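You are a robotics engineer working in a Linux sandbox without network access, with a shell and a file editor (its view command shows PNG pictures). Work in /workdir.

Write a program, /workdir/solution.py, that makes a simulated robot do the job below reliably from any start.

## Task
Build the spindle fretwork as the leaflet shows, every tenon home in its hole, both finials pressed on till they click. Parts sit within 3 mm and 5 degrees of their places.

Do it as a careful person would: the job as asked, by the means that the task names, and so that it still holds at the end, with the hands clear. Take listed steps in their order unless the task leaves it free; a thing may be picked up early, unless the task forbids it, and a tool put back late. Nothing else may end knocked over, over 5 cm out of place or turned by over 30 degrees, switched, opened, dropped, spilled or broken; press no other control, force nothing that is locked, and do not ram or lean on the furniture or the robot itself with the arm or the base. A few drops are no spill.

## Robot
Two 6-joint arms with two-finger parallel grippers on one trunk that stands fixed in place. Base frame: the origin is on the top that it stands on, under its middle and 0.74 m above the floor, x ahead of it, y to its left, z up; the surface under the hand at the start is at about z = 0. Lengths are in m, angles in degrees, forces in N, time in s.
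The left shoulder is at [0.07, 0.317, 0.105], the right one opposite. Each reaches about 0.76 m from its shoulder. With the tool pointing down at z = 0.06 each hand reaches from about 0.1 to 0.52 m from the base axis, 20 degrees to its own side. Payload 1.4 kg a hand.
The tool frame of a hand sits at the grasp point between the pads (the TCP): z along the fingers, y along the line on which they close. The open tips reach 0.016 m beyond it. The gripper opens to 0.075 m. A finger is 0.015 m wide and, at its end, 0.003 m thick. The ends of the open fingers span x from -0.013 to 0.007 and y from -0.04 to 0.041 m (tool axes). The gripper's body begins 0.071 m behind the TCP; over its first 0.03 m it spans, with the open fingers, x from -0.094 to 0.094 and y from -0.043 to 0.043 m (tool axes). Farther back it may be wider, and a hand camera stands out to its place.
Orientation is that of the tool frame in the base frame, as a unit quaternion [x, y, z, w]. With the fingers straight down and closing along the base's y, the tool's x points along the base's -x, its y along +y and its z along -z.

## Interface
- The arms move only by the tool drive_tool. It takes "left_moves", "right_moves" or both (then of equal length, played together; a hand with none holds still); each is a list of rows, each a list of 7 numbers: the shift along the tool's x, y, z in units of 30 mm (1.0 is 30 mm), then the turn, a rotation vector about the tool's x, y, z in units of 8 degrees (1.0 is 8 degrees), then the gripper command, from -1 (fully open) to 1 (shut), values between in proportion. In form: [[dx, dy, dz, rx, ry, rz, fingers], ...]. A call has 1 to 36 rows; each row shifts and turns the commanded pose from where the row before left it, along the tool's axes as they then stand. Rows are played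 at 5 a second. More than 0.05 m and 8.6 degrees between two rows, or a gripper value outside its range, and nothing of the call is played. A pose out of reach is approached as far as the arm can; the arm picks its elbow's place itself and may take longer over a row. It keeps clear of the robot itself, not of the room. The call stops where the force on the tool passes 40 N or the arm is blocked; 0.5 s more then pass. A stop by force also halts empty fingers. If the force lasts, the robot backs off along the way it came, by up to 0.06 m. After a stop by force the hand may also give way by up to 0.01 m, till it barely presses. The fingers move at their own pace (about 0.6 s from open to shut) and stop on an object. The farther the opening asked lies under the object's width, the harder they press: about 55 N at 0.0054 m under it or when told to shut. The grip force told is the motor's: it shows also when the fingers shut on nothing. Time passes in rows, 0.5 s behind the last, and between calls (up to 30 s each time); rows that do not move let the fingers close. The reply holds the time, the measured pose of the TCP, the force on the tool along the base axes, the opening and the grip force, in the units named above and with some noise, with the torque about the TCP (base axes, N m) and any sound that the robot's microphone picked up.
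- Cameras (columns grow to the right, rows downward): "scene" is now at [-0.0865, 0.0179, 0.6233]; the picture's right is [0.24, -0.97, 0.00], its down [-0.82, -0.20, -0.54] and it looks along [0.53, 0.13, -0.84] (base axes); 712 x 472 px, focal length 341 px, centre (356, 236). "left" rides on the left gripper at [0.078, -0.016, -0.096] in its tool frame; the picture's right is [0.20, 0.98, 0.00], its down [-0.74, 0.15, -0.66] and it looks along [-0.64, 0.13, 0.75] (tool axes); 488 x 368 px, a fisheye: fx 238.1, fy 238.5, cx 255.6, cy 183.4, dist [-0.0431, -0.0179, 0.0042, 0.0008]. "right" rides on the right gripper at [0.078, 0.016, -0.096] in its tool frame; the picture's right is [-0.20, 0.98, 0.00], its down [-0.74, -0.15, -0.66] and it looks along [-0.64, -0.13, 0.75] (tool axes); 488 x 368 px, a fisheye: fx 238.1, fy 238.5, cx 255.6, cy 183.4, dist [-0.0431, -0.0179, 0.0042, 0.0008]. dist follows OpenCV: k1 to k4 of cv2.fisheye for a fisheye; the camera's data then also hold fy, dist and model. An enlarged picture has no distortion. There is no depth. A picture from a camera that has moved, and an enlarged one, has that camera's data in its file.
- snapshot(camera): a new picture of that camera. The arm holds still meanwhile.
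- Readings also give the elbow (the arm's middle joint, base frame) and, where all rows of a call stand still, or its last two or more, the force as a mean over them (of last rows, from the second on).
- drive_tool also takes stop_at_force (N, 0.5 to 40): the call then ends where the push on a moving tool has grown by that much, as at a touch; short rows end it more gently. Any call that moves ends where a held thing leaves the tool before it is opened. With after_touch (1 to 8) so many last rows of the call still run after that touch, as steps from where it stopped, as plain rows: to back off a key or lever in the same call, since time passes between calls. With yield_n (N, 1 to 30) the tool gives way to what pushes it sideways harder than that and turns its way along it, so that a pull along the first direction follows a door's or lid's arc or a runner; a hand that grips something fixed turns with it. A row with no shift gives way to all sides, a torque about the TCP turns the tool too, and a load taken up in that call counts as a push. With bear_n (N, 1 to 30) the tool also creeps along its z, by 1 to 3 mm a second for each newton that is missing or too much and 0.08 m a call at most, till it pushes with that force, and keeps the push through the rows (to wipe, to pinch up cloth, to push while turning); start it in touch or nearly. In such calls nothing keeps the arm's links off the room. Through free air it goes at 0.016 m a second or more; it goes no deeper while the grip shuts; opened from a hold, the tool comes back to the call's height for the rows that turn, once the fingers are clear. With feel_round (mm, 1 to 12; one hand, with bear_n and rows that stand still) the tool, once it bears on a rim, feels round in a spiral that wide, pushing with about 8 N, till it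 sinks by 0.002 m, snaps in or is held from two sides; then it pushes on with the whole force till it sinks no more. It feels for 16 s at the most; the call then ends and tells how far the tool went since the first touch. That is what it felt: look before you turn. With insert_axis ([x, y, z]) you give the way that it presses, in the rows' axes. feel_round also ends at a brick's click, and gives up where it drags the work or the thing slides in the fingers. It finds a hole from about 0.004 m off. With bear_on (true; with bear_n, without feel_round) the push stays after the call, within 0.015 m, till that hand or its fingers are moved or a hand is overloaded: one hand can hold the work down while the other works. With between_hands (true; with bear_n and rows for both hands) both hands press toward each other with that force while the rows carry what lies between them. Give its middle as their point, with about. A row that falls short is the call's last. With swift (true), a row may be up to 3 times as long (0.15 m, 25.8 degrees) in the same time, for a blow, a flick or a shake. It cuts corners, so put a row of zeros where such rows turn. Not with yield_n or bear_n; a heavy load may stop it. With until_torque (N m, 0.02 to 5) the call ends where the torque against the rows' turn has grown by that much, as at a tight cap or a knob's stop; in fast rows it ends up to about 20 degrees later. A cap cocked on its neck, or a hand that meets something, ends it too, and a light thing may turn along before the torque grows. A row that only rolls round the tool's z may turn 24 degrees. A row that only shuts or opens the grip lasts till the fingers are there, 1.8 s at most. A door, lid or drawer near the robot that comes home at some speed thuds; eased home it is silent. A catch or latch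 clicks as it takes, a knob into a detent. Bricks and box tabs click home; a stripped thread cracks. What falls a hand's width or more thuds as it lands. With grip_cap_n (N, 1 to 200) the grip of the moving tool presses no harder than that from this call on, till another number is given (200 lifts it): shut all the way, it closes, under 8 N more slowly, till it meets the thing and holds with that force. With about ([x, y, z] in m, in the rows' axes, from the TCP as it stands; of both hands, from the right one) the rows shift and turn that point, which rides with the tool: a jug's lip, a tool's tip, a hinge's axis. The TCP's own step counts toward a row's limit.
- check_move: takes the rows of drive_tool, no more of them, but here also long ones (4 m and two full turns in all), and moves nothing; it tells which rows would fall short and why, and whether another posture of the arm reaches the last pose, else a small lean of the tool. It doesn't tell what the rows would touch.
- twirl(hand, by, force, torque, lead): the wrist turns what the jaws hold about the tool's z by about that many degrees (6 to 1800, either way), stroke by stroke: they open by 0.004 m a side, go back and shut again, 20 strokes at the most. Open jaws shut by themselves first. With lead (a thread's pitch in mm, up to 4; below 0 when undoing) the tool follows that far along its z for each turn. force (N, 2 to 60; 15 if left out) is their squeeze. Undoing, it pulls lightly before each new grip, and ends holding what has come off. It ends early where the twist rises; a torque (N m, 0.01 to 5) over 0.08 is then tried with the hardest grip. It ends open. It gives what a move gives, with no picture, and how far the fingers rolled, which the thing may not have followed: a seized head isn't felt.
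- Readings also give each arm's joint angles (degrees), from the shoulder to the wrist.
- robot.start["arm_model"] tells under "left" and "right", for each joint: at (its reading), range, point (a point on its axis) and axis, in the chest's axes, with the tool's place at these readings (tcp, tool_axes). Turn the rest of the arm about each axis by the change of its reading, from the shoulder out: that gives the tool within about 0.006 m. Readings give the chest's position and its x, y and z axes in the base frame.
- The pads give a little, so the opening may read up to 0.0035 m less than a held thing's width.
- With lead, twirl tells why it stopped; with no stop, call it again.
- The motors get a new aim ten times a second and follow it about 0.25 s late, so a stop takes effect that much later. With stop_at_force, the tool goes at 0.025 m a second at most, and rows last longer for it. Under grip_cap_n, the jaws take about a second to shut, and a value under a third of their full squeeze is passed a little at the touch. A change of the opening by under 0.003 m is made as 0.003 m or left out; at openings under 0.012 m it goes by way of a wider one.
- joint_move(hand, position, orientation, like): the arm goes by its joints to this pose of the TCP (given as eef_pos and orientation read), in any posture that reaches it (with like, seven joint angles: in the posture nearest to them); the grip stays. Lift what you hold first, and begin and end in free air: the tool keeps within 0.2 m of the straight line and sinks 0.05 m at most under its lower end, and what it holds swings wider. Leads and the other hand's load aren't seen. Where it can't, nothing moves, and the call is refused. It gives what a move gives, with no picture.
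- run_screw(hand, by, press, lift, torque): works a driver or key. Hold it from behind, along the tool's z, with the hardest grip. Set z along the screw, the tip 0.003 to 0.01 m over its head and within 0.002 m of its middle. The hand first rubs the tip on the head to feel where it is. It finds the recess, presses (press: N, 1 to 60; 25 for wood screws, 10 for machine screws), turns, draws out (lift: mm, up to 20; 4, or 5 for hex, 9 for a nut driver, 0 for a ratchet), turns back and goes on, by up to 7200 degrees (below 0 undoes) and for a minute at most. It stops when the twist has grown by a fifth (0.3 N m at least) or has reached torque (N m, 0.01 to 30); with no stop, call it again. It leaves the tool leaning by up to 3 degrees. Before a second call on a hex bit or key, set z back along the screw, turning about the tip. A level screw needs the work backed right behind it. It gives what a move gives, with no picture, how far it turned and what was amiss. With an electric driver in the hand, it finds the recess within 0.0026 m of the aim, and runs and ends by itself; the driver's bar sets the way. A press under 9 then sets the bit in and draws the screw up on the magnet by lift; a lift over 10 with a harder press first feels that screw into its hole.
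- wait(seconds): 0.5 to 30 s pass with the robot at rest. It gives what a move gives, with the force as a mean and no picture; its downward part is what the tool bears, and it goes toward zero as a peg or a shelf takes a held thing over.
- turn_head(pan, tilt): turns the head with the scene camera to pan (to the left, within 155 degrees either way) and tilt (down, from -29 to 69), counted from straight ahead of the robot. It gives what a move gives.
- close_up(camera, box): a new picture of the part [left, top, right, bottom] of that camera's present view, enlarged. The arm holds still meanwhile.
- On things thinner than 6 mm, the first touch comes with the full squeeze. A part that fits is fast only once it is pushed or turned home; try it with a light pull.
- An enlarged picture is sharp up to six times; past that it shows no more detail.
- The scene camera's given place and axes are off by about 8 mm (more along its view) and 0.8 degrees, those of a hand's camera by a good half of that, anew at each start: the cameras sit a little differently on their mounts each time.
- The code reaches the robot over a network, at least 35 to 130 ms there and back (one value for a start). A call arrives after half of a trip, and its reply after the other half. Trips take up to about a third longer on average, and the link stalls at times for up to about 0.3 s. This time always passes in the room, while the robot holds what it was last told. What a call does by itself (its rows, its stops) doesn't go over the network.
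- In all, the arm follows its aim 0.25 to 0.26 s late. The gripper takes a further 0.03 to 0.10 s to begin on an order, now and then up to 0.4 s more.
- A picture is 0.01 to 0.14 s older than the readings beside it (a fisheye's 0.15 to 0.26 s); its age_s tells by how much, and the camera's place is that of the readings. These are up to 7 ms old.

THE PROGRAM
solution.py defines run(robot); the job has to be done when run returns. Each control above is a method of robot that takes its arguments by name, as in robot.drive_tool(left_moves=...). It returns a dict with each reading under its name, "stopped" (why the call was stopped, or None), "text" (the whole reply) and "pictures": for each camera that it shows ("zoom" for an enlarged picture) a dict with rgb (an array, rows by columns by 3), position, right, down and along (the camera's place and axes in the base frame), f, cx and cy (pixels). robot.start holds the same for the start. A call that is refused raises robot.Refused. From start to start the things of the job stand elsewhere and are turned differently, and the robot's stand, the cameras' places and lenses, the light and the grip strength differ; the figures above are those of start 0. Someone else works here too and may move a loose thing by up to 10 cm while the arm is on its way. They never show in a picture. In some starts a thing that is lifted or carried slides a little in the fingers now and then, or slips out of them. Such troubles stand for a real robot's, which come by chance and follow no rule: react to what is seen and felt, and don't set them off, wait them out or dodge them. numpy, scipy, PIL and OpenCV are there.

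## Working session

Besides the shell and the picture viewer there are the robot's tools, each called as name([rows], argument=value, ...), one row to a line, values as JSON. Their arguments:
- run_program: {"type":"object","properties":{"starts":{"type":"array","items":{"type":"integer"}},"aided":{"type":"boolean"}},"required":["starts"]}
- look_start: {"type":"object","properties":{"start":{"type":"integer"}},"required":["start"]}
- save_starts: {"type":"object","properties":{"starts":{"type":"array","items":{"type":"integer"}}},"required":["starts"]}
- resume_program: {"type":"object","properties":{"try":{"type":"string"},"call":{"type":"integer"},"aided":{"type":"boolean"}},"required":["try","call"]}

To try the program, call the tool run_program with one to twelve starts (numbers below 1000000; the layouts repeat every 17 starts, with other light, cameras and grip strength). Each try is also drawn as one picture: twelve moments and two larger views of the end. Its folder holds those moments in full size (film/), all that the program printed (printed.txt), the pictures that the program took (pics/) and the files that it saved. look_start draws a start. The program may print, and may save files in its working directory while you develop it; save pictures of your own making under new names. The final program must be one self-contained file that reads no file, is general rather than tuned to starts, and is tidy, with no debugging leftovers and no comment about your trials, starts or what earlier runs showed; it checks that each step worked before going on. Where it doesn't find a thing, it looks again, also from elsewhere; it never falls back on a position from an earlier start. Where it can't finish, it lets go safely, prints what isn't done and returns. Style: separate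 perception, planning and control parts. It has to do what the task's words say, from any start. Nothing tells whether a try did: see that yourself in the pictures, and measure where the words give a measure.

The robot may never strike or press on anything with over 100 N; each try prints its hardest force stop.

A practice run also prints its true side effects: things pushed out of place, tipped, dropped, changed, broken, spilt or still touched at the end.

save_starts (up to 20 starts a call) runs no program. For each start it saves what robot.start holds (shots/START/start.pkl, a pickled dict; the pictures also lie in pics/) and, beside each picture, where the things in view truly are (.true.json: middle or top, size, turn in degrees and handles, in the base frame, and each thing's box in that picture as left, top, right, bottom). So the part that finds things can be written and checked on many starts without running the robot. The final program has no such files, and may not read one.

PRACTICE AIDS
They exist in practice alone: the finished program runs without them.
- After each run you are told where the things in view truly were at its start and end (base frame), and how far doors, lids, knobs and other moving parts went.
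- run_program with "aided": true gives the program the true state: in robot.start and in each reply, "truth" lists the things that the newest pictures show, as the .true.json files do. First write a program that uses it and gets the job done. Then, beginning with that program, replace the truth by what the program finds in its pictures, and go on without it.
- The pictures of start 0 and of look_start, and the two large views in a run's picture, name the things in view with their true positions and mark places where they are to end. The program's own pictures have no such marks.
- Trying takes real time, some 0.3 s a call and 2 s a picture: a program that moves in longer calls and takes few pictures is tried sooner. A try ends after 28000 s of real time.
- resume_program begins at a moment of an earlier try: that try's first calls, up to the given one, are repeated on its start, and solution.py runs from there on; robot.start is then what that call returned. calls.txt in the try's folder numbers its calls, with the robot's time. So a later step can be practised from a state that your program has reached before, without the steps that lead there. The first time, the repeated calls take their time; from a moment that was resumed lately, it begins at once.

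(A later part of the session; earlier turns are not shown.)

```bash
cd /workdir; cat src/a_geometry.py src/b_arm.py
```

```text
"""Builds the spindle fretwork: posts, spindles, dowels, balls, top rail, finials.

Parts of this file: geometry, arm model, perception, planning, control, the job.
Lengths are in metres and angles in radians unless a name says otherwise.
Poses are 4 x 4 matrices; small changes of pose are (shift, rotation vector).
"""
import functools
import itertools

import cv2
import numpy as np
from scipy.spatial import ConvexHull
from scipy.spatial.distance import cdist
from scipy.spatial.transform import Rotation

# ======================================================================================
# Geometry
# ======================================================================================

MM = 1e-3
DEG = np.pi / 180
UP = np.array([0.0, 0.0, 1.0])
OUTLINE, CREASE, RIM = range(3)


def unit(v):
    return v / (np.linalg.norm(v, axis=-1, keepdims=True) + 1e-12)


def heading(angle):
    return np.array([np.cos(angle), np.sin(angle), 0.0])


def rot_x(a):
    c, s = np.cos(a), np.sin(a)
    return np.array([[1, 0, 0], [0, c, -s], [0, s, c]])


def rot_y(a):
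    c, s = np.cos(a), np.sin(a)
    return np.array([[c, 0, s], [0, 1, 0], [-s, 0, c]])


def rot_z(a):
    c, s = np.cos(a), np.sin(a)
    return np.array([[c, -s, 0], [s, c, 0], [0, 0, 1]])


def rot_exp(w):
    return cv2.Rodrigues(np.array(w, float))[0]


def rot_log(R):
    w = 0.5 * np.array([R[2, 1] - R[1, 2], R[0, 2] - R[2, 0], R[1, 0] - R[0, 1]])
    sine, cosine = np.linalg.norm(w), (np.trace(R) - 1) / 2
    if cosine < -0.9:
        return Rotation.from_matrix(R).as_rotvec()
    return w if sine < 1e-9 else w * np.arctan2(sine, cosine) / sine


def angle_between(a, b):
    return np.arctan2(np.linalg.norm(np.cross(a, b)), np.dot(a, b))


def rot_onto(a, b):
    """The shortest turn that takes direction a to direction b."""
    axis = np.cross(a, b)
    if np.linalg.norm(axis) < 1e-9:
        axis = np.cross(a, [0.6, 0.8, 0.0]) + np.cross(a, [0.0, 0.0, 0.1])
    return rot_exp(unit(axis) * angle_between(a, b))


def pose(R=None, p=None):
    T = np.eye(4)
    if R is not None:
        T[:3, :3] = R
    if p is not None:
        T[:3, 3] = p
    return T


def inverse(T):
    return pose(T[:3, :3].T, -T[:3, :3].T @ T[:3, 3])


def carry(T, points):
    return np.asarray(points, float) @ T[:3, :3].T + T[:3, 3]


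def pose_exp(change):
    return pose(rot_exp(change[3:]), change[:3])


def pose_log(T):
    return np.r_[T[:3, 3], rot_log(T[:3, :3])]


def shifted(T, shift):
    return pose(T[:3, :3], T[:3, 3] + shift)


def blend(A, B, t):
    turn = rot_log(A[:3, :3].T @ B[:3, :3])
    return pose(A[:3, :3] @ rot_exp(t * turn), (1 - t) * A[:3, 3] + t * B[:3, 3])


def spread(shift, turn):
    """Covariance of a pose from its deviations in mm and degrees (one or three of each)."""
    return np.diag(np.r_[np.ones(3) * shift * MM, np.ones(3) * turn * DEG] ** 2)


def respread(cov, T):
    """Covariance of pose F @ T, given that of pose F."""
    R, p = T[:3, :3], T[:3, 3]
    A = np.zeros((6, 6))
    A[:3, :3] = A[3:, 3:] = R.T
    A[:3, 3:] = R.T @ np.cross(np.eye(3), p).T
    return A @ cov @ A.T


class Turned:
    """A solid of revolution about z. The profile (radius, height; mm) runs counter-clockwise."""

    CELL = 0.25 * MM
    BORDER = 25 * MM

    def __init__(self, profile):
        self.profile = np.array(profile, float) * MM
        self.steps = np.diff(self.profile, axis=0)
        self.normals = unit(self.steps[:, ::-1] * [1, -1])
        self.radius = self.profile[:, 0].max()
        self.low, self.high = self.profile[:, 1].min(), self.profile[:, 1].max()
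        self.middle = np.array([0, 0, (self.low + self.high) / 2])
        self.reach = np.hypot(self.radius, (self.high - self.low) / 2)
        self.field = self._distance_field()

    def _distance_field(self):
        r, h = np.meshgrid(np.arange(0, self.radius + self.BORDER, self.CELL),
                           np.arange(self.low - self.BORDER, self.high + self.BORDER, self.CELL))
        nearest, inside = np.full(r.shape, np.inf), np.zeros(r.shape, bool)
        for (r0, h0), (dr, dh) in zip(self.profile, self.steps):
            t = np.clip(((r - r0) * dr + (h - h0) * dh) / (dr * dr + dh * dh), 0, 1)
            nearest = np.minimum(nearest, np.hypot(r - r0 - t * dr, h - h0 - t * dh))
            if dh:
                inside ^= ((h0 > h) != (h0 + dh > h)) & (r < r0 + (h - h0) * dr / dh)
        return np.where(inside, -nearest, nearest)

    def distance(self, points):
        r = np.hypot(points[..., 0], points[..., 1]) / self.CELL
        h = (points[..., 2] - self.low + self.BORDER) / self.CELL
        col = np.clip(np.rint(r), 0, self.field.shape[1] - 1)
        row = np.clip(np.rint(h), 0, self.field.shape[0] - 1)
        return self.field[row.astype(int), col.astype(int)] + 0.8 * self.CELL * np.hypot(r - col, h - row)

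    def hides(self, eye, points, margin):
        """Which points have their line of sight to the eye cut by this solid, grown by margin."""
        ray, size = eye - points, self.radius + max(margin, 0)
        a = (ray[:, :2] ** 2).sum(1) + 1e-12
        mid = -(ray[:, :2] * points[:, :2]).sum(1) / a
        half = np.sqrt(np.maximum(mid ** 2 - ((points[:, :2] ** 2).sum(1) - size ** 2) / a, 0))
        ends = (np.array([self.low - margin, self.high + margin]) - points[:, 2:]) / (ray[:, 2:] + 1e-12)
        first = np.maximum(np.maximum(mid - half, ends.min(1)), 2 * max(margin, 0) / np.linalg.norm(ray, axis=1))
        last = np.minimum(np.minimum(mid + half, ends.max(1)), 1)
        hit = last > first
        t = first[hit, None] + (last - first)[hit, None] * np.linspace(0.02, 0.98, 20)
        hit[hit] = self.distance(points[hit, None] + t[..., None] * ray[hit, None]).min(1, initial=1) < margin
        return hit

    def contour(self, eye, step):
        """Edge points seen from the eye: (points, tangents, outward directions, kinds)."""
        away, bearing = max(np.hypot(eye[0], eye[1]), 1e-6), np.arctan2(eye[1], eye[0])
        count, ring = len(self.steps), np.allclose(self.profile[0], self.profile[-1])
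        pieces = []

        def spin(rh, angles):
            return np.c_[rh[..., 0] * np.cos(angles), rh[..., 0] * np.sin(angles), rh[..., 1] + 0 * angles]

        for i, (start, run, normal) in enumerate(zip(self.profile, self.steps, self.normals)):
            if normal[0] > 0.05:
                cosine = (normal @ start - normal[1] * eye[2]) / (normal[0] * away)
                n = max(1, round(np.linalg.norm(run) / step))
                for side in (-1, 1) if abs(cosine) < 0.97 else ():
                    angles = np.full(n, bearing + side * np.arccos(cosine))
                    along = start + run * ((np.arange(n) + 0.5) / n)[:, None]
                    pieces.append((spin(along, angles), spin(run, angles), spin(normal, angles), np.full(n, OUTLINE)))
            if i == 0 and not ring:
                continue
            before = self.normals[(i - 1) % count]
            bend = np.arctan2(before[0] * normal[1] - before[1] * normal[0], before @ normal)
            n = max(12, round(2 * np.pi * start[0] / step))
            angles = (np.arange(n) + 0.5) * 2 * np.pi / n
            sight = np.c_[away * np.cos(angles) - start[0], np.full(n, eye[2] - start[1])]
            facing = sight @ np.array([before, normal]).T > 0
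            bore = min(before[0], normal[0]) < -0.95
            outline = (facing[:, 0] != facing[:, 1]) & (bend > 0)
            crease = facing.all(1) & (bend > 0) & (bore or bend > 60 * DEG)
            keep = outline | crease
            angles = angles[keep] + bearing
            outward = np.array([-1.0, 0.0]) if bore else before + normal
            kinds = np.where(bore, RIM, np.where(outline[keep], OUTLINE, CREASE))
            pieces.append((spin(start, angles), spin(np.array([1.0, 0.0]), angles + np.pi / 2),
                           spin(outward, angles), kinds))
        pieces = [np.concatenate(column) for column in zip(*pieces)]
        seen = ~self.hides(eye, pieces[0], -0.3 * MM)
        return [column[seen] for column in pieces]

    def spheres(self):
        """Balls (x, y, z, radius) that stand in for the solid in clearance checks."""
        heights = np.linspace(self.low + 4 * MM, self.high - 4 * MM, max(2, int((self.high - self.low) / (8 * MM))))
        probes = np.c_[np.full(len(heights), self.radius), 0 * heights, heights]
        return np.c_[probes * UP, self.radius - np.maximum(self.distance(probes), 0)]


class Convex:
    """The convex hull of some corners."""

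    def __init__(self, corners):
        self.corners = np.array(corners, float)
        self.faces = np.unique(ConvexHull(self.corners).equations.round(7), axis=0)
        self.middle = (self.corners.min(0) + self.corners.max(0)) / 2
        self.reach = np.linalg.norm(self.corners - self.middle, axis=1).max()

    def distance(self, points):
        return (points @ self.faces[:, :3].T + self.faces[:, 3]).max(-1)

    def hides(self, eye, points, margin):
        ray = eye - points
        height = points @ self.faces[:, :3].T + self.faces[:, 3] - margin
        slope = ray @ self.faces[:, :3].T + 1e-12
        t = -height / slope
        first = np.maximum(np.where(slope < 0, t, 0).max(1), 4 * max(margin, 0) / np.linalg.norm(ray, axis=1))
        return np.minimum(np.where(slope > 0, t, 1).min(1), 1) > first


class Bar(Convex):
    """A block, long in x, with its origin under its middle and a row of holes in its top."""

    def __init__(self, size, holes=(), bore=0.0):
        self.size = np.array(size, float) * MM
        self.half = self.size / 2
        self.holes = np.array([[x * MM, 0, self.size[2]] for x in holes]).reshape(-1, 3)
        self.bore = bore * MM
        super().__init__(np.array(list(itertools.product((-1, 1), (-1, 1), (0, 2)))) * self.half)

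    def distance(self, points):
        beyond = np.abs(points - self.middle) - self.half
        return np.linalg.norm(np.maximum(beyond, 0), axis=-1) + np.minimum(beyond.max(-1), 0)

    def contour(self, eye, step):
        axes, sight, pieces = np.eye(3), eye - self.middle, []
        for a, sb, sc in itertools.product(range(3), (-1, 1), (-1, 1)):
            b, c = (a + 1) % 3, (a + 2) % 3
            facing = int(sb * sight[b] > self.half[b]) + int(sc * sight[c] > self.half[c])
            if facing:
                n = max(4, round(self.size[a] / step / (2 if a == 0 else 1)))
                outward = sb * axes[b] + sc * axes[c]
                along = ((np.arange(n) + 0.5) / n * 2 - 1)[:, None] * axes[a]
                pieces.append((self.middle + (along + outward) * self.half, np.tile(axes[a], (n, 1)),
                               np.tile(outward, (n, 1)), np.full(n, OUTLINE if facing == 1 else CREASE)))
        n = max(12, round(2 * np.pi * self.bore / step))
        spokes = np.array([heading(a) for a in np.arange(n) * 2 * np.pi / n])
        for hole in self.holes if sight[2] > self.half[2] else ():
            pieces.append((hole + self.bore * spokes, np.cross(UP, spokes), -spokes, np.full(n, RIM)))
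        return [np.concatenate(column) for column in zip(*pieces)]

    def spheres(self):
        r = self.half[2]
        grid = itertools.product(np.linspace(r - self.half[0], self.half[0] - r, 25), (r - self.half[1], 0, self.half[1] - r))
        return np.array([[x, y, r, r] for x, y in grid])


class Cloud:
    """A set of balls (x, y, z, radius)."""

    def __init__(self, balls):
        self.balls = np.asarray(balls, float)
        self.middle = self.balls[:, :3].mean(0)
        self.reach = (np.linalg.norm(self.balls[:, :3] - self.middle, axis=1) + self.balls[:, 3]).max()

    def distance(self, points):
        return (cdist(points, self.balls[:, :3]) - self.balls[:, 3]).min(1)

    def hides(self, eye, points, margin):
        rays, centres = unit(points - eye), self.balls[:, :3] - eye
        along = rays @ centres.T
        near = (centres ** 2).sum(1) - along ** 2 < (self.balls[:, 3] + margin) ** 2
        return (near & (along > 0) & (along < np.linalg.norm(points - eye, axis=1)[:, None])).any(1)


# The kit. Rods have their origin at the lower shoulder, balls in the middle, finials at the mouth.
TENON = [(0, -19), (3.3, -19), (5, -16), (5, 0)]
TIP = [(5, 138), (2.6, 143), (0, 143)]


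def dowel_shape(collar):
    return Turned(TENON + [(8.8, 0), (8.8, 8.2), (6.5, 13.7), (6.5, collar - 6), (9.5, collar - 2), (9.5, collar),
                           (5, collar)] + TIP)


SHAPES = {
    "post": Turned(TENON + [(14, 0), (14, 26), (9, 33.4), (12.4, 50), (12.4, 80), (9, 97), (14, 104.2), (14, 130),
                            (4.7, 130), (4.7, 155), (2.4, 160), (0, 160)]),
    "spindle": Turned(TENON + [(8.6, 0), (8.8, 12.3), (6, 18.3), (11.5, 40), (6, 87.7), (9, 96.6), (7, 103.8), (7, 129),
                               (5, 129)] + TIP),
    "low dowel": dowel_shape(30),
    "high dowel": dowel_shape(72),
    "ball": Turned([(5.2, -11.4), (6.3, -12.6)] + [(14 * np.cos(a), 14 * np.sin(a)) for a in np.linspace(-50, 50, 9) * DEG]
                   + [(6.3, 12.6), (5.2, 11.4), (5.2, -11.4)]),
    "finial": Turned([(0, 14), (5.2, 14), (5.2, 1), (6.2, 0), (12, 0), (12, 12.3), (8, 16), (12, 24.4), (9, 33.7), (1.2, 41),
                      (0, 41)]),
    "bottom rail": Bar((350, 70, 24), range(-150, 151, 50), 5.3),
    "top rail": Bar((350, 40, 18), range(-150, 151, 50), 5.5),
    "rack": Bar((260, 60, 26), (-99, -33, 33, 99), 5.3),
}
RODS = ("post", "spindle", "low dowel", "high dowel")


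# ======================================================================================
# The arm's build
# ======================================================================================

SIDES = {"left": 1.0, "right": -1.0}
LOWEST = np.array([-148, -88, 2, -88, -88, -118]) * DEG
HIGHEST = np.array([148, 118, 175, 88, 88, 118]) * DEG
SHOULDER, UPPER_ARM, FOREARM, WRIST, TCP = np.array(
    [(20, 0, 0), (0, 0, 264), (-60, 0, 245), (0, 0, 74), (44, 0, 166.3)]) * MM
JOINTS = [(np.zeros(3), 2), (SHOULDER, 1), (UPPER_ARM, 1), (FOREARM, 1), (WRIST, 0), (np.zeros(3), 2)]
WIDEST_GAP = 75 * MM


def arm_foot(side):
    return np.array([0.06, 0.3 * SIDES[side], 0.105])


def link_poses(side, joints):
    """The frames behind each of the six joints and the tool's frame, for one or many postures."""
    cosines, sines = np.cos(joints), np.sin(joints)
    frames = [pose(p=arm_foot(side))]
    for k, (offset, axis) in enumerate(JOINTS):
        a, b = (axis + 1) % 3, (axis + 2) % 3
        step = np.zeros(cosines.shape[:-1] + (4, 4))
        step[..., axis, axis] = step[..., 3, 3] = 1
        step[..., a, a] = step[..., b, b] = cosines[..., k]
        step[..., a, b], step[..., b, a], step[..., :3, 3] = -sines[..., k], sines[..., k], offset
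        frames.append(frames[-1] @ step)
    return frames[1:] + [frames[-1] @ pose(p=TCP)]


def tool_pose(side, joints):
    return link_poses(side, joints)[-1]


def joints_for(side, T):
    """The posture that brings the tool to pose T, or None if that is too far away."""
    wrist = T[:3, 3] - T[:3, :3] @ TCP - arm_foot(side)
    yaw = np.arctan2(wrist[1], wrist[0])
    R = rot_z(-yaw) @ T[:3, :3]
    swing, pitch = -np.arcsin(np.clip(R[1, 2], -1, 1)), np.arctan2(R[0, 2], R[2, 2])
    pitch += 2 * np.pi if pitch < -np.pi / 2 else 0
    rest = rot_x(-swing) @ rot_y(-pitch) @ R
    out = np.hypot(wrist[0], wrist[1]) - SHOULDER[0] - WRIST[2] * np.sin(pitch)
    high = wrist[2] - WRIST[2] * np.cos(pitch)
    upper, fore = UPPER_ARM[2], np.linalg.norm(FOREARM)
    cosine = (out ** 2 + high ** 2 - upper ** 2 - fore ** 2) / (2 * upper * fore)
    if abs(cosine) > 1:
        return None
    bend = np.arccos(cosine)
    lean = np.arctan2(out, high) - np.arctan2(fore * np.sin(bend), upper + fore * cosine)
    elbow = bend + np.arctan2(-FOREARM[0], FOREARM[2])
    return np.array([yaw, lean, elbow, pitch - lean - elbow, swing, np.arctan2(rest[1, 0], rest[0, 0])])


def joint_room(side, joints):
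    """How far (radians) postures stay from the joints' stops, a straight elbow and the arm's own axis."""
    wrist = link_poses(side, joints)[4][..., :2, 3] - arm_foot(side)[:2]
    outward = wrist[..., 0] * np.cos(joints[..., 0]) + wrist[..., 1] * np.sin(joints[..., 0])
    stops = np.minimum(joints - LOWEST, HIGHEST - joints).min(-1)
    return np.minimum(stops, np.minimum((joints[..., 2] - 28 * DEG) / 2, (outward - 0.06) / 0.2))


def joint_levers(side, joints):
    """The torque on each joint for each component of a force at the TCP and a torque about it."""
    frames = link_poses(side, joints)
    axes = np.array([frame[:3, axis] for frame, (_, axis) in zip(frames, JOINTS)])
    return np.c_[np.cross(axes, frames[-1][:3, 3] - np.array(frames[:6])[:, :3, 3]), axes]


def string_of_balls(start, end, count):
    return np.linspace(start, end, count) * MM


LINK_BALLS = {
    0: string_of_balls((0, 0, -70, 48), (20, 0, 0, 55), 3),
    1: string_of_balls((0, 0, 40, 45), (0, 0, 264, 48), 7),
    2: string_of_balls((-45, 0, 20, 45), (-60, 0, 245, 40), 8),
    3: np.r_[string_of_balls((-35, 0, 35, 36), (-35, 0, 74, 36), 2), string_of_balls((-70, 0, 74, 34), (0, 0, 74, 36), 2)],
}
POLE = Cloud(string_of_balls((0, 0, 0, 50), (0, 0, 600, 45), 16))

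# A finger in rows from tip to root: z, least x, greatest x, thickness (mm, tool frame).
FINGER = np.array([(16, -4, 2, 3), (0, -14, 4, 4), (-16, -34, 5, 6), (-62, -94, 8, 21)], float)


def finger_hulls(gap):
    """Both fingers as convex pieces in the tool's frame."""
    return [Convex([(x * MM, sign * (gap / 2 + y * MM), z * MM)
                    for z, least, most, thick in rows for x in (least, most) for y in (0, thick)])
            for sign in (-1, 1) for rows in (FINGER[:3], FINGER[2:])]


@functools.lru_cache(maxsize=None)
def hand_balls(side, gap_mm):
    """Balls that stand in for the hand, in the tool's frame; the camera and its stalk come last."""
    balls = []
    for z in (14.5, 9, 3, -4, -12, -21, -31, -42, -54):
        least, most, thick = (np.interp(-z, -FINGER[:, 0], FINGER[:, k]) for k in (1, 2, 3))
        across = np.linspace(least + thick / 2, most - thick / 2, 2 + int((most - least) / max(thick, 8)))
        balls += [(x, sign * (gap_mm + thick) / 2, z, thick / 2) for x in across for sign in (-1, 1)]
    half = max(32, gap_mm / 2 + 14)
    balls += [(x, y, -79, 16) for x in np.linspace(-80, -7, 4) for y in np.linspace(-half, half, 5)]
    balls += [(-44, 0, z, 33) for z in (-105, -130)]
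    balls += list(np.linspace((-5, 0, -123, 8), (88, -16 * SIDES[side], -106, 8), 9)) + [(88, -16 * SIDES[side], -106, 18)]
    return np.array(balls) * MM


def arm_balls(side, joints, gap, load=()):
    """Centres (postures by balls by 3) and radii for the whole arm; load holds further balls in the tool's frame."""
    frames = link_poses(side, np.atleast_2d(joints))
    groups = {**LINK_BALLS, 6: np.r_[hand_balls(side, round(gap / MM)), np.reshape(load, (-1, 4))]}
    centres = [balls[:, :3] @ frames[k][:, :3, :3].transpose(0, 2, 1) + frames[k][:, None, :3, 3] for k, balls in groups.items()]
    return np.concatenate(centres, 1), np.concatenate([balls[:, 3] for balls in groups.values()])
```

```bash
cd /workdir; cat src/c1_align.py src/c2_belief.py src/c3_eyes.py
```

```text
# ======================================================================================
# Perception: laying a shape over a picture
# ======================================================================================

def woodness(rgb):
    """How much redder than grey each colour is: near 0 on the table, 0.3 to 0.6 on wood."""
    return (2 * rgb[..., 0] - rgb[..., 1] - rgb[..., 2]) / (rgb.sum(-1) + 12)


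def is_wood(redness):
    return np.clip((redness - 0.08) / 0.12, 0, 1)


class View:
    """A distortion-free picture. Points handed to it are in its camera's frame."""

    def __init__(self, picture, balance=(1.0, 1.0, 1.0)):
        self.told = camera_pose(picture)
        self.focal, self.centre = picture["f"], np.array([picture["cx"], picture["cy"]])
        self.size = np.array(picture["rgb"].shape[1::-1])
        self.rgb = cv2.GaussianBlur(picture["rgb"].astype(np.float32), (0, 0), 0.9) * np.float32(balance)
        red, green, blue = cv2.split(self.rgb)
        self.colour = cv2.merge([(red + green + blue) / 3, 1.2 * (red - blue), 1.2 * (red - green)])
        self.traits = cv2.merge([np.log(self.colour[..., 0] + 10), woodness(self.rgb)])

    def project(self, points):
        return points[..., :2] / np.maximum(points[..., 2:], 5 * MM) * self.focal + self.centre

    def holds(self, pixels, border=3):
        return ((pixels > border) & (pixels < self.size - 1 - border)).all(-1)

    @staticmethod
    def read(image, pixels):
        return cv2.remap(image, pixels.astype(np.float32), None, cv2.INTER_LINEAR, borderMode=cv2.BORDER_REPLICATE)

    def edge_likeness(self, pixels, normals, kinds, across):
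        """From 0 to 1: how well the colours on both sides of each pixel suit an edge of that kind."""
        inner, outer = self.read(self.traits, pixels - across * normals), self.read(self.traits, pixels + across * normals)
        darker, redder = inner[..., 0] - outer[..., 0], inner[..., 1] - outer[..., 1]
        contrast = np.tanh(np.hypot(darker / 0.25, redder / 0.15))
        parting = np.clip(redder / 0.15, 0, 1)
        likeness = np.where(kinds == OUTLINE, contrast * (0.6 + 0.4 * parting), 0.6 * contrast * (1 - 0.7 * parting))
        likeness = np.where(kinds == RIM, np.tanh(np.maximum(darker, 0) / 0.35), likeness)
        return likeness * is_wood(inner[..., 1])


def camera_pose(picture):
    u, _, v = np.linalg.svd(np.c_[picture["right"], picture["down"], picture["along"]])
    return pose(u @ v, picture["position"])


class Trace:
    """The edges that a shape at pose T should show in a view; screens are (shape, pose) that may hide it."""

    def __init__(self, view, shape, T, screens=(), pitch=5.0):
        self.view, self.T = view, T
        eye = inverse(T)[:3, 3]
        self.scale = view.focal / max(np.linalg.norm(eye - shape.middle), 0.06)
        points, tangents, outward, kinds = shape.contour(eye, max(pitch / self.scale, shape.reach / 120))
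        seen = carry(T, points)
        keep = (seen[:, 2] > 0.02) & view.holds(view.project(seen))
        self.share = keep.mean() if len(keep) else 0.0
        for screen, place in screens:
            back = inverse(place)
            keep[keep] = ~screen.hides(back[:3, 3], carry(back, seen[keep]), 1.2 * MM)
        self.open_share = keep.mean() if len(keep) else 0.0
        self.points, self.kinds, seen = points[keep], kinds[keep], seen[keep]
        self.pixels = view.project(seen)
        along = unit(view.project(seen + 1e-4 * tangents[keep] @ T[:3, :3].T) - self.pixels)
        out = view.project(seen + 1e-4 * outward[keep] @ T[:3, :3].T) - self.pixels
        self.normals = along[:, ::-1] * [1, -1]
        self.normals *= np.where((self.normals * out).sum(1) < 0, -1, 1)[:, None]
        pull = np.c_[self.normals, -(self.normals * seen[:, :2]).sum(1) / seen[:, 2]] * view.focal / seen[:, 2:] @ T[:3, :3]
        self.slopes = np.c_[pull, np.cross(self.points, pull)]

    def __len__(self):
        return len(self.points)

    def likeness(self, poses, across, most=140):
        """Mean edge likeness of these edge points for each of many poses."""
        pick = slice(None, None, 1 + len(self) // most)
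        scores = []
        for part in np.array_split(poses, 1 + len(poses) // 4000):
            pixels = self.view.project(self.points[pick] @ part[:, :3, :3].transpose(0, 2, 1) + part[:, None, :3, 3])
            score = self.view.edge_likeness(pixels, self.normals[pick], self.kinds[pick], across)
            scores.append(np.where(self.view.holds(pixels, 0), score, 0.2).mean(1))
        return np.concatenate(scores)

    def find_edges(self, leeway):
        """For each edge point, the offset (pixels, outward) of the best edge near it and a weight."""
        view, rows = self.view, np.arange(len(self))
        t = np.arange(-int(2.5 * leeway) - 3, int(2.5 * leeway) + 4)
        normals = self.normals[:, None]
        line, side = self.pixels[:, None] + normals * t[:, None], normals[..., ::-1] * [1.5, -1.5]
        colours = sum(view.read(view.colour, line + k * side) for k in (-1, 0, 1))
        steep = np.linalg.norm(colours[:, 2:] - colours[:, :-2], axis=2)
        peaks = (steep[:, 1:-1] >= steep[:, 2:]) & (steep[:, 1:-1] > steep[:, :-2])
        sharp = np.tanh(steep[:, 1:-1] / (colours[:, 2:-2, 0] + 40) / 0.1)
        merit = peaks * sharp * view.edge_likeness(line[:, 2:-2], normals, self.kinds[:, None], 2.5 + view.focal / 2500)
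        best = (merit * np.exp(-0.5 * (t[2:-2] / leeway) ** 2)).argmax(1)
        a, b, c = (steep[rows, best + k] for k in range(3))
        return t[best + 2] + np.clip(0.5 * (a - c) / np.minimum(a - 2 * b + c, -1e-6), -1, 1), np.tanh(merit[rows, best] / 0.3)


class Fit:
    """A shape's pose T in a view, with what the edges alone say about its change from the anchor pose."""

    def __init__(self, T, anchor=None, information=None, pull=None, quality=0.0, edges=0, surprise=0.0, open_share=0.0):
        self.T, self.anchor, self.information, self.pull = T, anchor, information, pull
        self.quality, self.edges, self.surprise, self.open_share = quality, edges, surprise, open_share

    @property
    def merit(self):
        return self.quality - 0.004 * self.surprise


def many_poses(T, changes):
    poses = np.tile(np.eye(4), (len(changes), 1, 1))
    poses[:, :3, :3], poses[:, :3, 3] = Rotation.from_rotvec(changes[:, 3:]).as_matrix(), changes[:, :3]
    return T @ poses


def search(trace, cov):
    """Likely poses around the traced one, by a random search that narrows; also the leeway left (pixels)."""
    values, vectors = np.linalg.eigh(cov)
    root = vectors * np.sqrt(np.maximum(values, 0))
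    effect, mix = np.linalg.eigh(root.T @ trace.slopes.T @ trace.slopes @ root / len(trace))
    effect, modes = np.sqrt(np.maximum(effect, 1e-9)), root @ mix
    level = effect.max()
    if level < 2.5:
        return [trace.T], max(2.0, 1.5 * level)
    rng = np.random.default_rng(0)
    kept, draws = np.zeros((1, 6)), int(np.clip(12 * np.prod(np.maximum(effect / 6, 1)), 400, 4000))
    while level > 1.5:
        noise = rng.normal(size=(draws, 6)) * np.minimum(1.3 * level / effect, 1.3) * (effect > 0.7)
        trial = np.r_[kept, kept[np.arange(draws) % len(kept)] + noise]
        across = float(np.clip(level / 2, 2, max(2, 3.5 * MM * trace.scale)))
        score = trace.likeness(many_poses(trace.T, trial @ modes.T), across) - 0.003 * (trial ** 2).sum(1)
        kept, level = [], level * 0.55
        for candidate in trial[np.argsort(-score)[:150]]:
            if len(kept) < 8 and all(np.linalg.norm((candidate - other) * effect) > 0.7 * level + 2 for other in kept):
                kept.append(candidate)
        kept, draws = np.array(kept), 500
    return list(many_poses(trace.T, kept[:3] @ modes.T)), 4.0


def refine(view, shape, expected, cov, T, screens, leeway):
    """Pulls the pose T onto the nearest edges, held by the expected pose and its covariance."""
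    stiffness = np.zeros((7, 7))
    stiffness[:6, :6], stiffness[6, 6] = np.linalg.inv(cov + spread(0.01, 0.001)), 1 / 0.3 ** 2
    for leeway in (leeway, leeway, 0.7 * leeway + 0.5, 2.2, 1.8, 1.5):
        trace = Trace(view, shape, T, screens)
        if len(trace) < 12:
            return Fit(T)
        offsets, merit = trace.find_edges(leeway)
        slopes = np.c_[trace.slopes, trace.kinds == OUTLINE]
        gone, step = np.r_[pose_log(inverse(expected) @ T), 0], np.zeros(7)
        noise = np.hypot(0.3, 0.06 * MM * trace.scale) * np.sqrt(max(1, len(trace) / 80))
        for _ in range(5):
            weights = merit / (1 + ((offsets - slopes @ step) / (0.45 * leeway)) ** 2) ** 1.5 / noise ** 2
            information = (slopes.T * weights) @ slopes
            step = np.linalg.solve(information + stiffness, (slopes.T * weights) @ offsets - stiffness @ gone)
        T = T @ pose_exp(step[:6])
    pull = (slopes.T * weights) @ offsets
    bias = information[:6, 6] / (information[6, 6] + stiffness[6, 6])
    telling = np.where(trace.kinds == CREASE, 0.2, 1.0)
    close = np.abs(offsets - slopes @ step) < 0.9 + 0.1 * MM * trace.scale
    total = (gone + step)[:6]
    return Fit(T, trace.T, information[:6, :6] - np.outer(bias, information[6, :6]), pull[:6] - bias * pull[6],
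               np.average(close * merit, weights=telling), len(trace), total @ stiffness[:6, :6] @ total, trace.open_share)


def align(view, shape, expected, cov, screens=()):
    """The best fit of a shape that is expected at some pose, give or take the covariance."""
    trace = Trace(view, shape, expected, screens)
    if len(trace) < 12:
        return Fit(expected)
    roam = cov.copy()
    if isinstance(shape, Turned):
        roam[5], roam[:, 5] = 0, 0
    starts, leeway = search(trace, roam)
    return max((refine(view, shape, expected, cov, T, screens, leeway) for T in starts), key=lambda fit: fit.merit)


# ======================================================================================
# Perception: what the program believes
# ======================================================================================

class Unknown:
    """Six numbers that are being estimated: a pose or a set of joint angles."""

    def __init__(self, value, first_row):
        self.value, self.rows = value, np.arange(first_row, first_row + 6)

    def nudged(self, change):
        return self.value + change if self.value.ndim == 1 else self.value @ pose_exp(change)


class Table:
    """The frame that everything else is counted from."""

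    unknowns = ()

    @staticmethod
    def pose():
        return np.eye(4)


TABLE = Table()


def relative(frame, other):
    """The pose of other as seen from frame."""
    return inverse(frame.pose()) @ other.pose()


class Belief:
    """One Kalman filter over the errors of arms and cameras and the places of all things."""

    def __init__(self):
        self.unknowns, self.cov = [], np.zeros((0, 0))

    def add(self, value, cov):
        self.unknowns.append(Unknown(value, len(self.cov)))
        self.cov = np.pad(self.cov, (0, 6))
        self.loosen(self.unknowns[-1], cov)
        return self.unknowns[-1]

    def loosen(self, unknown, cov):
        self.cov[np.ix_(unknown.rows, unknown.rows)] += cov

    def fade(self, unknown, share, cov):
        """Keeps only that share of what is known; the rest returns to the covariance given."""
        self.cov[unknown.rows] *= share
        self.cov[:, unknown.rows] *= share
        self.loosen(unknown, (1 - share ** 2) * cov)

    def linearise(self, frame, other):
        """The relative pose of two frames and how it changes with each unknown."""
        T, slopes = relative(frame, other), np.zeros((6, len(self.cov)))
        back = inverse(T)
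        for unknown in set(frame.unknowns) ^ set(other.unknowns):
            value = unknown.value
            for row, change in zip(unknown.rows, np.eye(6) * 1e-6):
                unknown.value = unknown.nudged(change)
                slopes[:, row] = pose_log(back @ relative(frame, other)) / 1e-6
                unknown.value = value
        return T, slopes

    def predict(self, frame, other):
        T, slopes = self.linearise(frame, other)
        return T, slopes @ self.cov @ slopes.T

    def fuse(self, frame, other, anchor, information, pull):
        """Takes in a measurement of the relative pose, given as information and pull about the anchor pose."""
        before, total = [unknown.value for unknown in self.unknowns], np.zeros(len(self.cov))
        for _ in range(3):
            T, slopes = self.linearise(frame, other)
            gain = self.cov @ slopes.T @ np.linalg.inv(np.eye(6) + information @ slopes @ self.cov @ slopes.T)
            total = gain @ (pull - information @ (pose_log(inverse(anchor) @ T) - slopes @ total))
            for unknown, value in zip(self.unknowns, before):
                unknown.value = value
                unknown.value = unknown.nudged(total[unknown.rows])
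        self.cov -= gain @ information @ slopes @ self.cov
        self.cov = (self.cov + self.cov.T) / 2

    def hand_over(self, thing, parent):
        """From now on the thing rides on another parent; it stays where it is."""
        thing.place.value, slopes = self.linearise(parent, thing)
        thing.parent = parent
        self.cov[thing.place.rows] = slopes @ self.cov
        self.cov[:, thing.place.rows] = self.cov @ slopes.T

    def set_down(self, thing, parent, place, cov):
        """Forgets where the thing was and takes it to be at that place on its parent."""
        thing.parent, thing.place.value = parent, place
        self.fade(thing.place, 0.0, cov)


class Thing:
    """A part or a rack, at some place on its parent: the table, another thing or a hand."""

    def __init__(self, belief, kind, parent, place, cov):
        self.kind, self.shape, self.parent = kind, SHAPES[kind], parent
        self.place = belief.add(place, cov)

    @property
    def unknowns(self):
        return self.parent.unknowns + (self.place,)

    def pose(self):
        return self.parent.pose() @ self.place.value

    def middle(self):
        return carry(self.pose(), self.shape.middle)

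    def rides_on(self, frame):
        return self.parent is frame or isinstance(self.parent, Thing) and self.parent.rides_on(frame)


class Arm:
    """Where a tool truly is: its readings, plus joint offsets, a shifted foot and a drift that comes with moving."""

    DRIFT = spread(1.0, 0.2)

    def __init__(self, belief, side, readings):
        self.belief, self.side, self.gap = belief, side, readings[side + "_finger_gap"]
        self.joints = joints_for(side, self.read_tool(readings))
        self.offsets = belief.add(np.zeros(6), np.eye(6) * (1.8 * DEG) ** 2)
        self.foot = belief.add(pose(p=arm_foot(side)), spread(1.0, 0.1))
        self.drift = belief.add(np.eye(4), self.DRIFT)
        self.unknowns = (self.offsets, self.foot, self.drift)

    def read_tool(self, readings):
        turn = Rotation.from_quat(readings[self.side + "_orientation"]).as_matrix()
        return pose(turn, readings[self.side + "_eef_pos"])

    def reading(self):
        return tool_pose(self.side, self.joints)

    def moved_to(self, reading):
        joints = joints_for(self.side, reading)
        if joints is not None:
            share = np.exp(-np.linalg.norm(joints - self.joints) / (45 * DEG))
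            self.drift.value = blend(np.eye(4), self.drift.value, share)
            self.belief.fade(self.drift, share, self.DRIFT)
            self.joints = joints

    def footing(self):
        return self.foot.value @ pose(p=-arm_foot(self.side))

    def pose(self):
        return self.footing() @ tool_pose(self.side, self.joints + self.offsets.value) @ self.drift.value

    def joints_at(self, T):
        """The joint readings at which the tool truly has pose T, or None."""
        joints = joints_for(self.side, inverse(self.footing()) @ T @ inverse(self.drift.value))
        return None if joints is None else joints - self.offsets.value

    def balls_at(self, joints, gap, load=()):
        centres, radii = arm_balls(self.side, joints + self.offsets.value, gap, load)
        return carry(self.footing(), centres), radii

    def body(self):
        centres, radii = self.balls_at(self.joints, self.gap)
        return Cloud(np.c_[centres[0], radii])


class Camera:
    """A camera on a hand, or the scene camera on the table's frame, a little off its told place."""

    def __init__(self, belief, name, picture, parent):
        self.name, self.parent, self.lens = name, parent, picture
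        self.size = np.array(picture["rgb"].shape[1::-1])
        self.balance = np.ones(3)
        self.told = camera_pose(picture) if parent is TABLE else inverse(parent.reading()) @ camera_pose(picture)
        self.mount = belief.add(self.told, spread((6, 6, 10), 0.6) if parent is TABLE else spread((3, 3, 5), 0.35))
        self.unknowns = parent.unknowns + (self.mount,)

    def pose(self):
        return self.parent.pose() @ self.mount.value

    def pixels(self, points):
        """Where points of the camera's frame lie in its plain picture."""
        lens, aside = self.lens, np.linalg.norm(points[..., :2], axis=-1, keepdims=True) + 1e-9
        angle = np.arctan2(aside, points[..., 2:])
        if lens.get("model") == "fisheye":
            angle = np.minimum(angle, 80 * DEG)
            out = angle * (1 + sum(k * angle ** (2 * n + 2) for n, k in enumerate(lens["dist"])))
        else:
            out = np.tan(np.minimum(angle, 85 * DEG))
        return points[..., :2] / aside * out * lens["f"] + [lens["cx"], lens["cy"]]

    def covers(self, points):
        pixels = self.pixels(points)
        ahead = points[..., 2] > np.cos(52 * DEG) * np.linalg.norm(points, axis=-1)
        return ((pixels > 2) & (pixels < self.size - 2)).all(-1) & ahead


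class World:
    """The arms, the cameras, the things found so far and the clutter around them."""

    def __init__(self, start):
        self.belief, self.things, self.clutter = Belief(), [], None
        self.arms = {side: Arm(self.belief, side, start) for side in SIDES}
        self.cameras = {name: Camera(self.belief, name, start["pictures"][name], self.arms.get(name, TABLE))
                        for name in ("scene", *SIDES)}

    def add(self, kind, parent, place, cov):
        self.things.append(Thing(self.belief, kind, parent, place, cov))
        return self.things[-1]

    def forget(self, thing):
        self.things = [other for other in self.things if other is not thing and not other.rides_on(thing)]

    def all_of(self, *kinds):
        return [thing for thing in self.things if thing.kind in kinds]

    def screens(self, camera, thing):
        """What may hide the thing from that camera: (shape, pose in the camera's frame)."""
        back = inverse(camera.pose())
        found = [(other.shape, back @ other.pose()) for other in self.things if other is not thing]
        for arm in self.arms.values():
            if arm is camera.parent:
                found += [(hull, back @ arm.pose()) for hull in finger_hulls(arm.gap)]
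            else:
                found.append((arm.body(), back))
        if thing is None:
            return found
        target = carry(back, thing.middle())

        def in_the_way(shape, T):
            middle = carry(T, shape.middle)
            along = np.clip(middle @ target / (target @ target), 0, 1)
            return np.linalg.norm(middle - along * target) < shape.reach + thing.shape.reach + 0.02
        return [screen for screen in found if in_the_way(*screen)]


# ======================================================================================
# Perception: looking at known things
# ======================================================================================

GOOD_FIT = 0.55


def outline_points(thing, low=-1.0, high=1.0):
    """Points in the table's frame that span a thing; low and high cut it along its length."""
    shape = thing.shape
    if isinstance(shape, Bar):
        along = np.linspace(max(low, -shape.half[0]), min(high, shape.half[0]), 12)
        points = itertools.product(along, (-shape.half[1], shape.half[1]), (0, shape.size[2]))
    else:
        along = np.linspace(max(low, shape.low), min(high, shape.high), 8)
        points = [shape.radius * heading(a * np.pi / 3) + h * UP for a in range(6) for h in along]
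    return carry(thing.pose(), list(points))


class Eyes:
    """Takes enlarged pictures and corrects the belief by them."""

    def __init__(self, robot, world):
        self.robot, self.world, self.belief = robot, world, world.belief

    def shoot(self, camera, points, pad=8 * MM):
        """An enlarged picture of those of the points (table frame) that the camera covers, or None."""
        points = carry(inverse(camera.pose()), points)
        points = points[camera.covers(points)]
        if not len(points):
            return None
        pixels, pad = camera.pixels(points), pad * camera.lens["f"] / np.linalg.norm(points, axis=1, keepdims=True)
        return self.shoot_box(camera, (pixels - pad).min(0), (pixels + pad).max(0))

    def shoot_box(self, camera, low, high):
        middle, half = (low + high) / 2, np.maximum((high - low) / 2, camera.size / 16)
        box = np.r_[np.maximum(middle - half, 0), np.minimum(middle + half, camera.size)]
        picture = self.robot.close_up(camera=camera.name, box=[float(edge) for edge in box])["pictures"]["zoom"]
        view = View(picture, camera.balance)
        if camera.parent is not TABLE:
            camera.parent.moved_to(view.told @ inverse(camera.told))
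        return view

    def fit(self, view, camera, thing, leeway=None):
        expected, cov = self.belief.predict(camera, thing)
        cov = cov + spread(0.3, 0.15) + (0 if leeway is None else leeway)
        return align(view, thing.shape, expected, cov, self.world.screens(camera, thing))

    def accept(self, camera, thing, fit):
        """Takes a fit into the belief, allowing for what the shapes and the edges cannot tell exactly."""
        sight = thing.shape.middle - inverse(fit.anchor)[:3, 3]
        floor = spread(0.08, 0.03 if isinstance(thing.shape, Bar) else 0.08 * 0.1 / thing.shape.reach)
        floor[:3, :3] += np.outer(sight, sight) * (0.0002 / thing.shape.reach ** 0.7) ** 2
        soften = np.linalg.inv(np.eye(6) + fit.information @ floor)
        self.belief.fuse(camera, thing, fit.anchor, soften @ fit.information, soften @ fit.pull)

    def observe(self, view, camera, thing, leeways=()):
        """Seeks the thing where it should be, then with each leeway. True or False: seen or not. None: out of sight."""
        for leeway in (None, *leeways):
            fit = self.fit(view, camera, thing, leeway)
            if fit.edges < 25:
                return None
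            if fit.quality > GOOD_FIT and fit.surprise < 25:
                if leeway is not None:
                    self.belief.loosen(thing.place, leeway)
                self.accept(camera, thing, fit)
                return True
        return False

    def look(self, camera, points, things, pad=8 * MM):
        """One picture of the points; things maps each thing to seek in it to its leeways. Tells what was seen."""
        view = self.shoot(camera, points, pad)
        return {thing: view and self.observe(view, camera, thing, leeways) for thing, leeways in things.items()}
```

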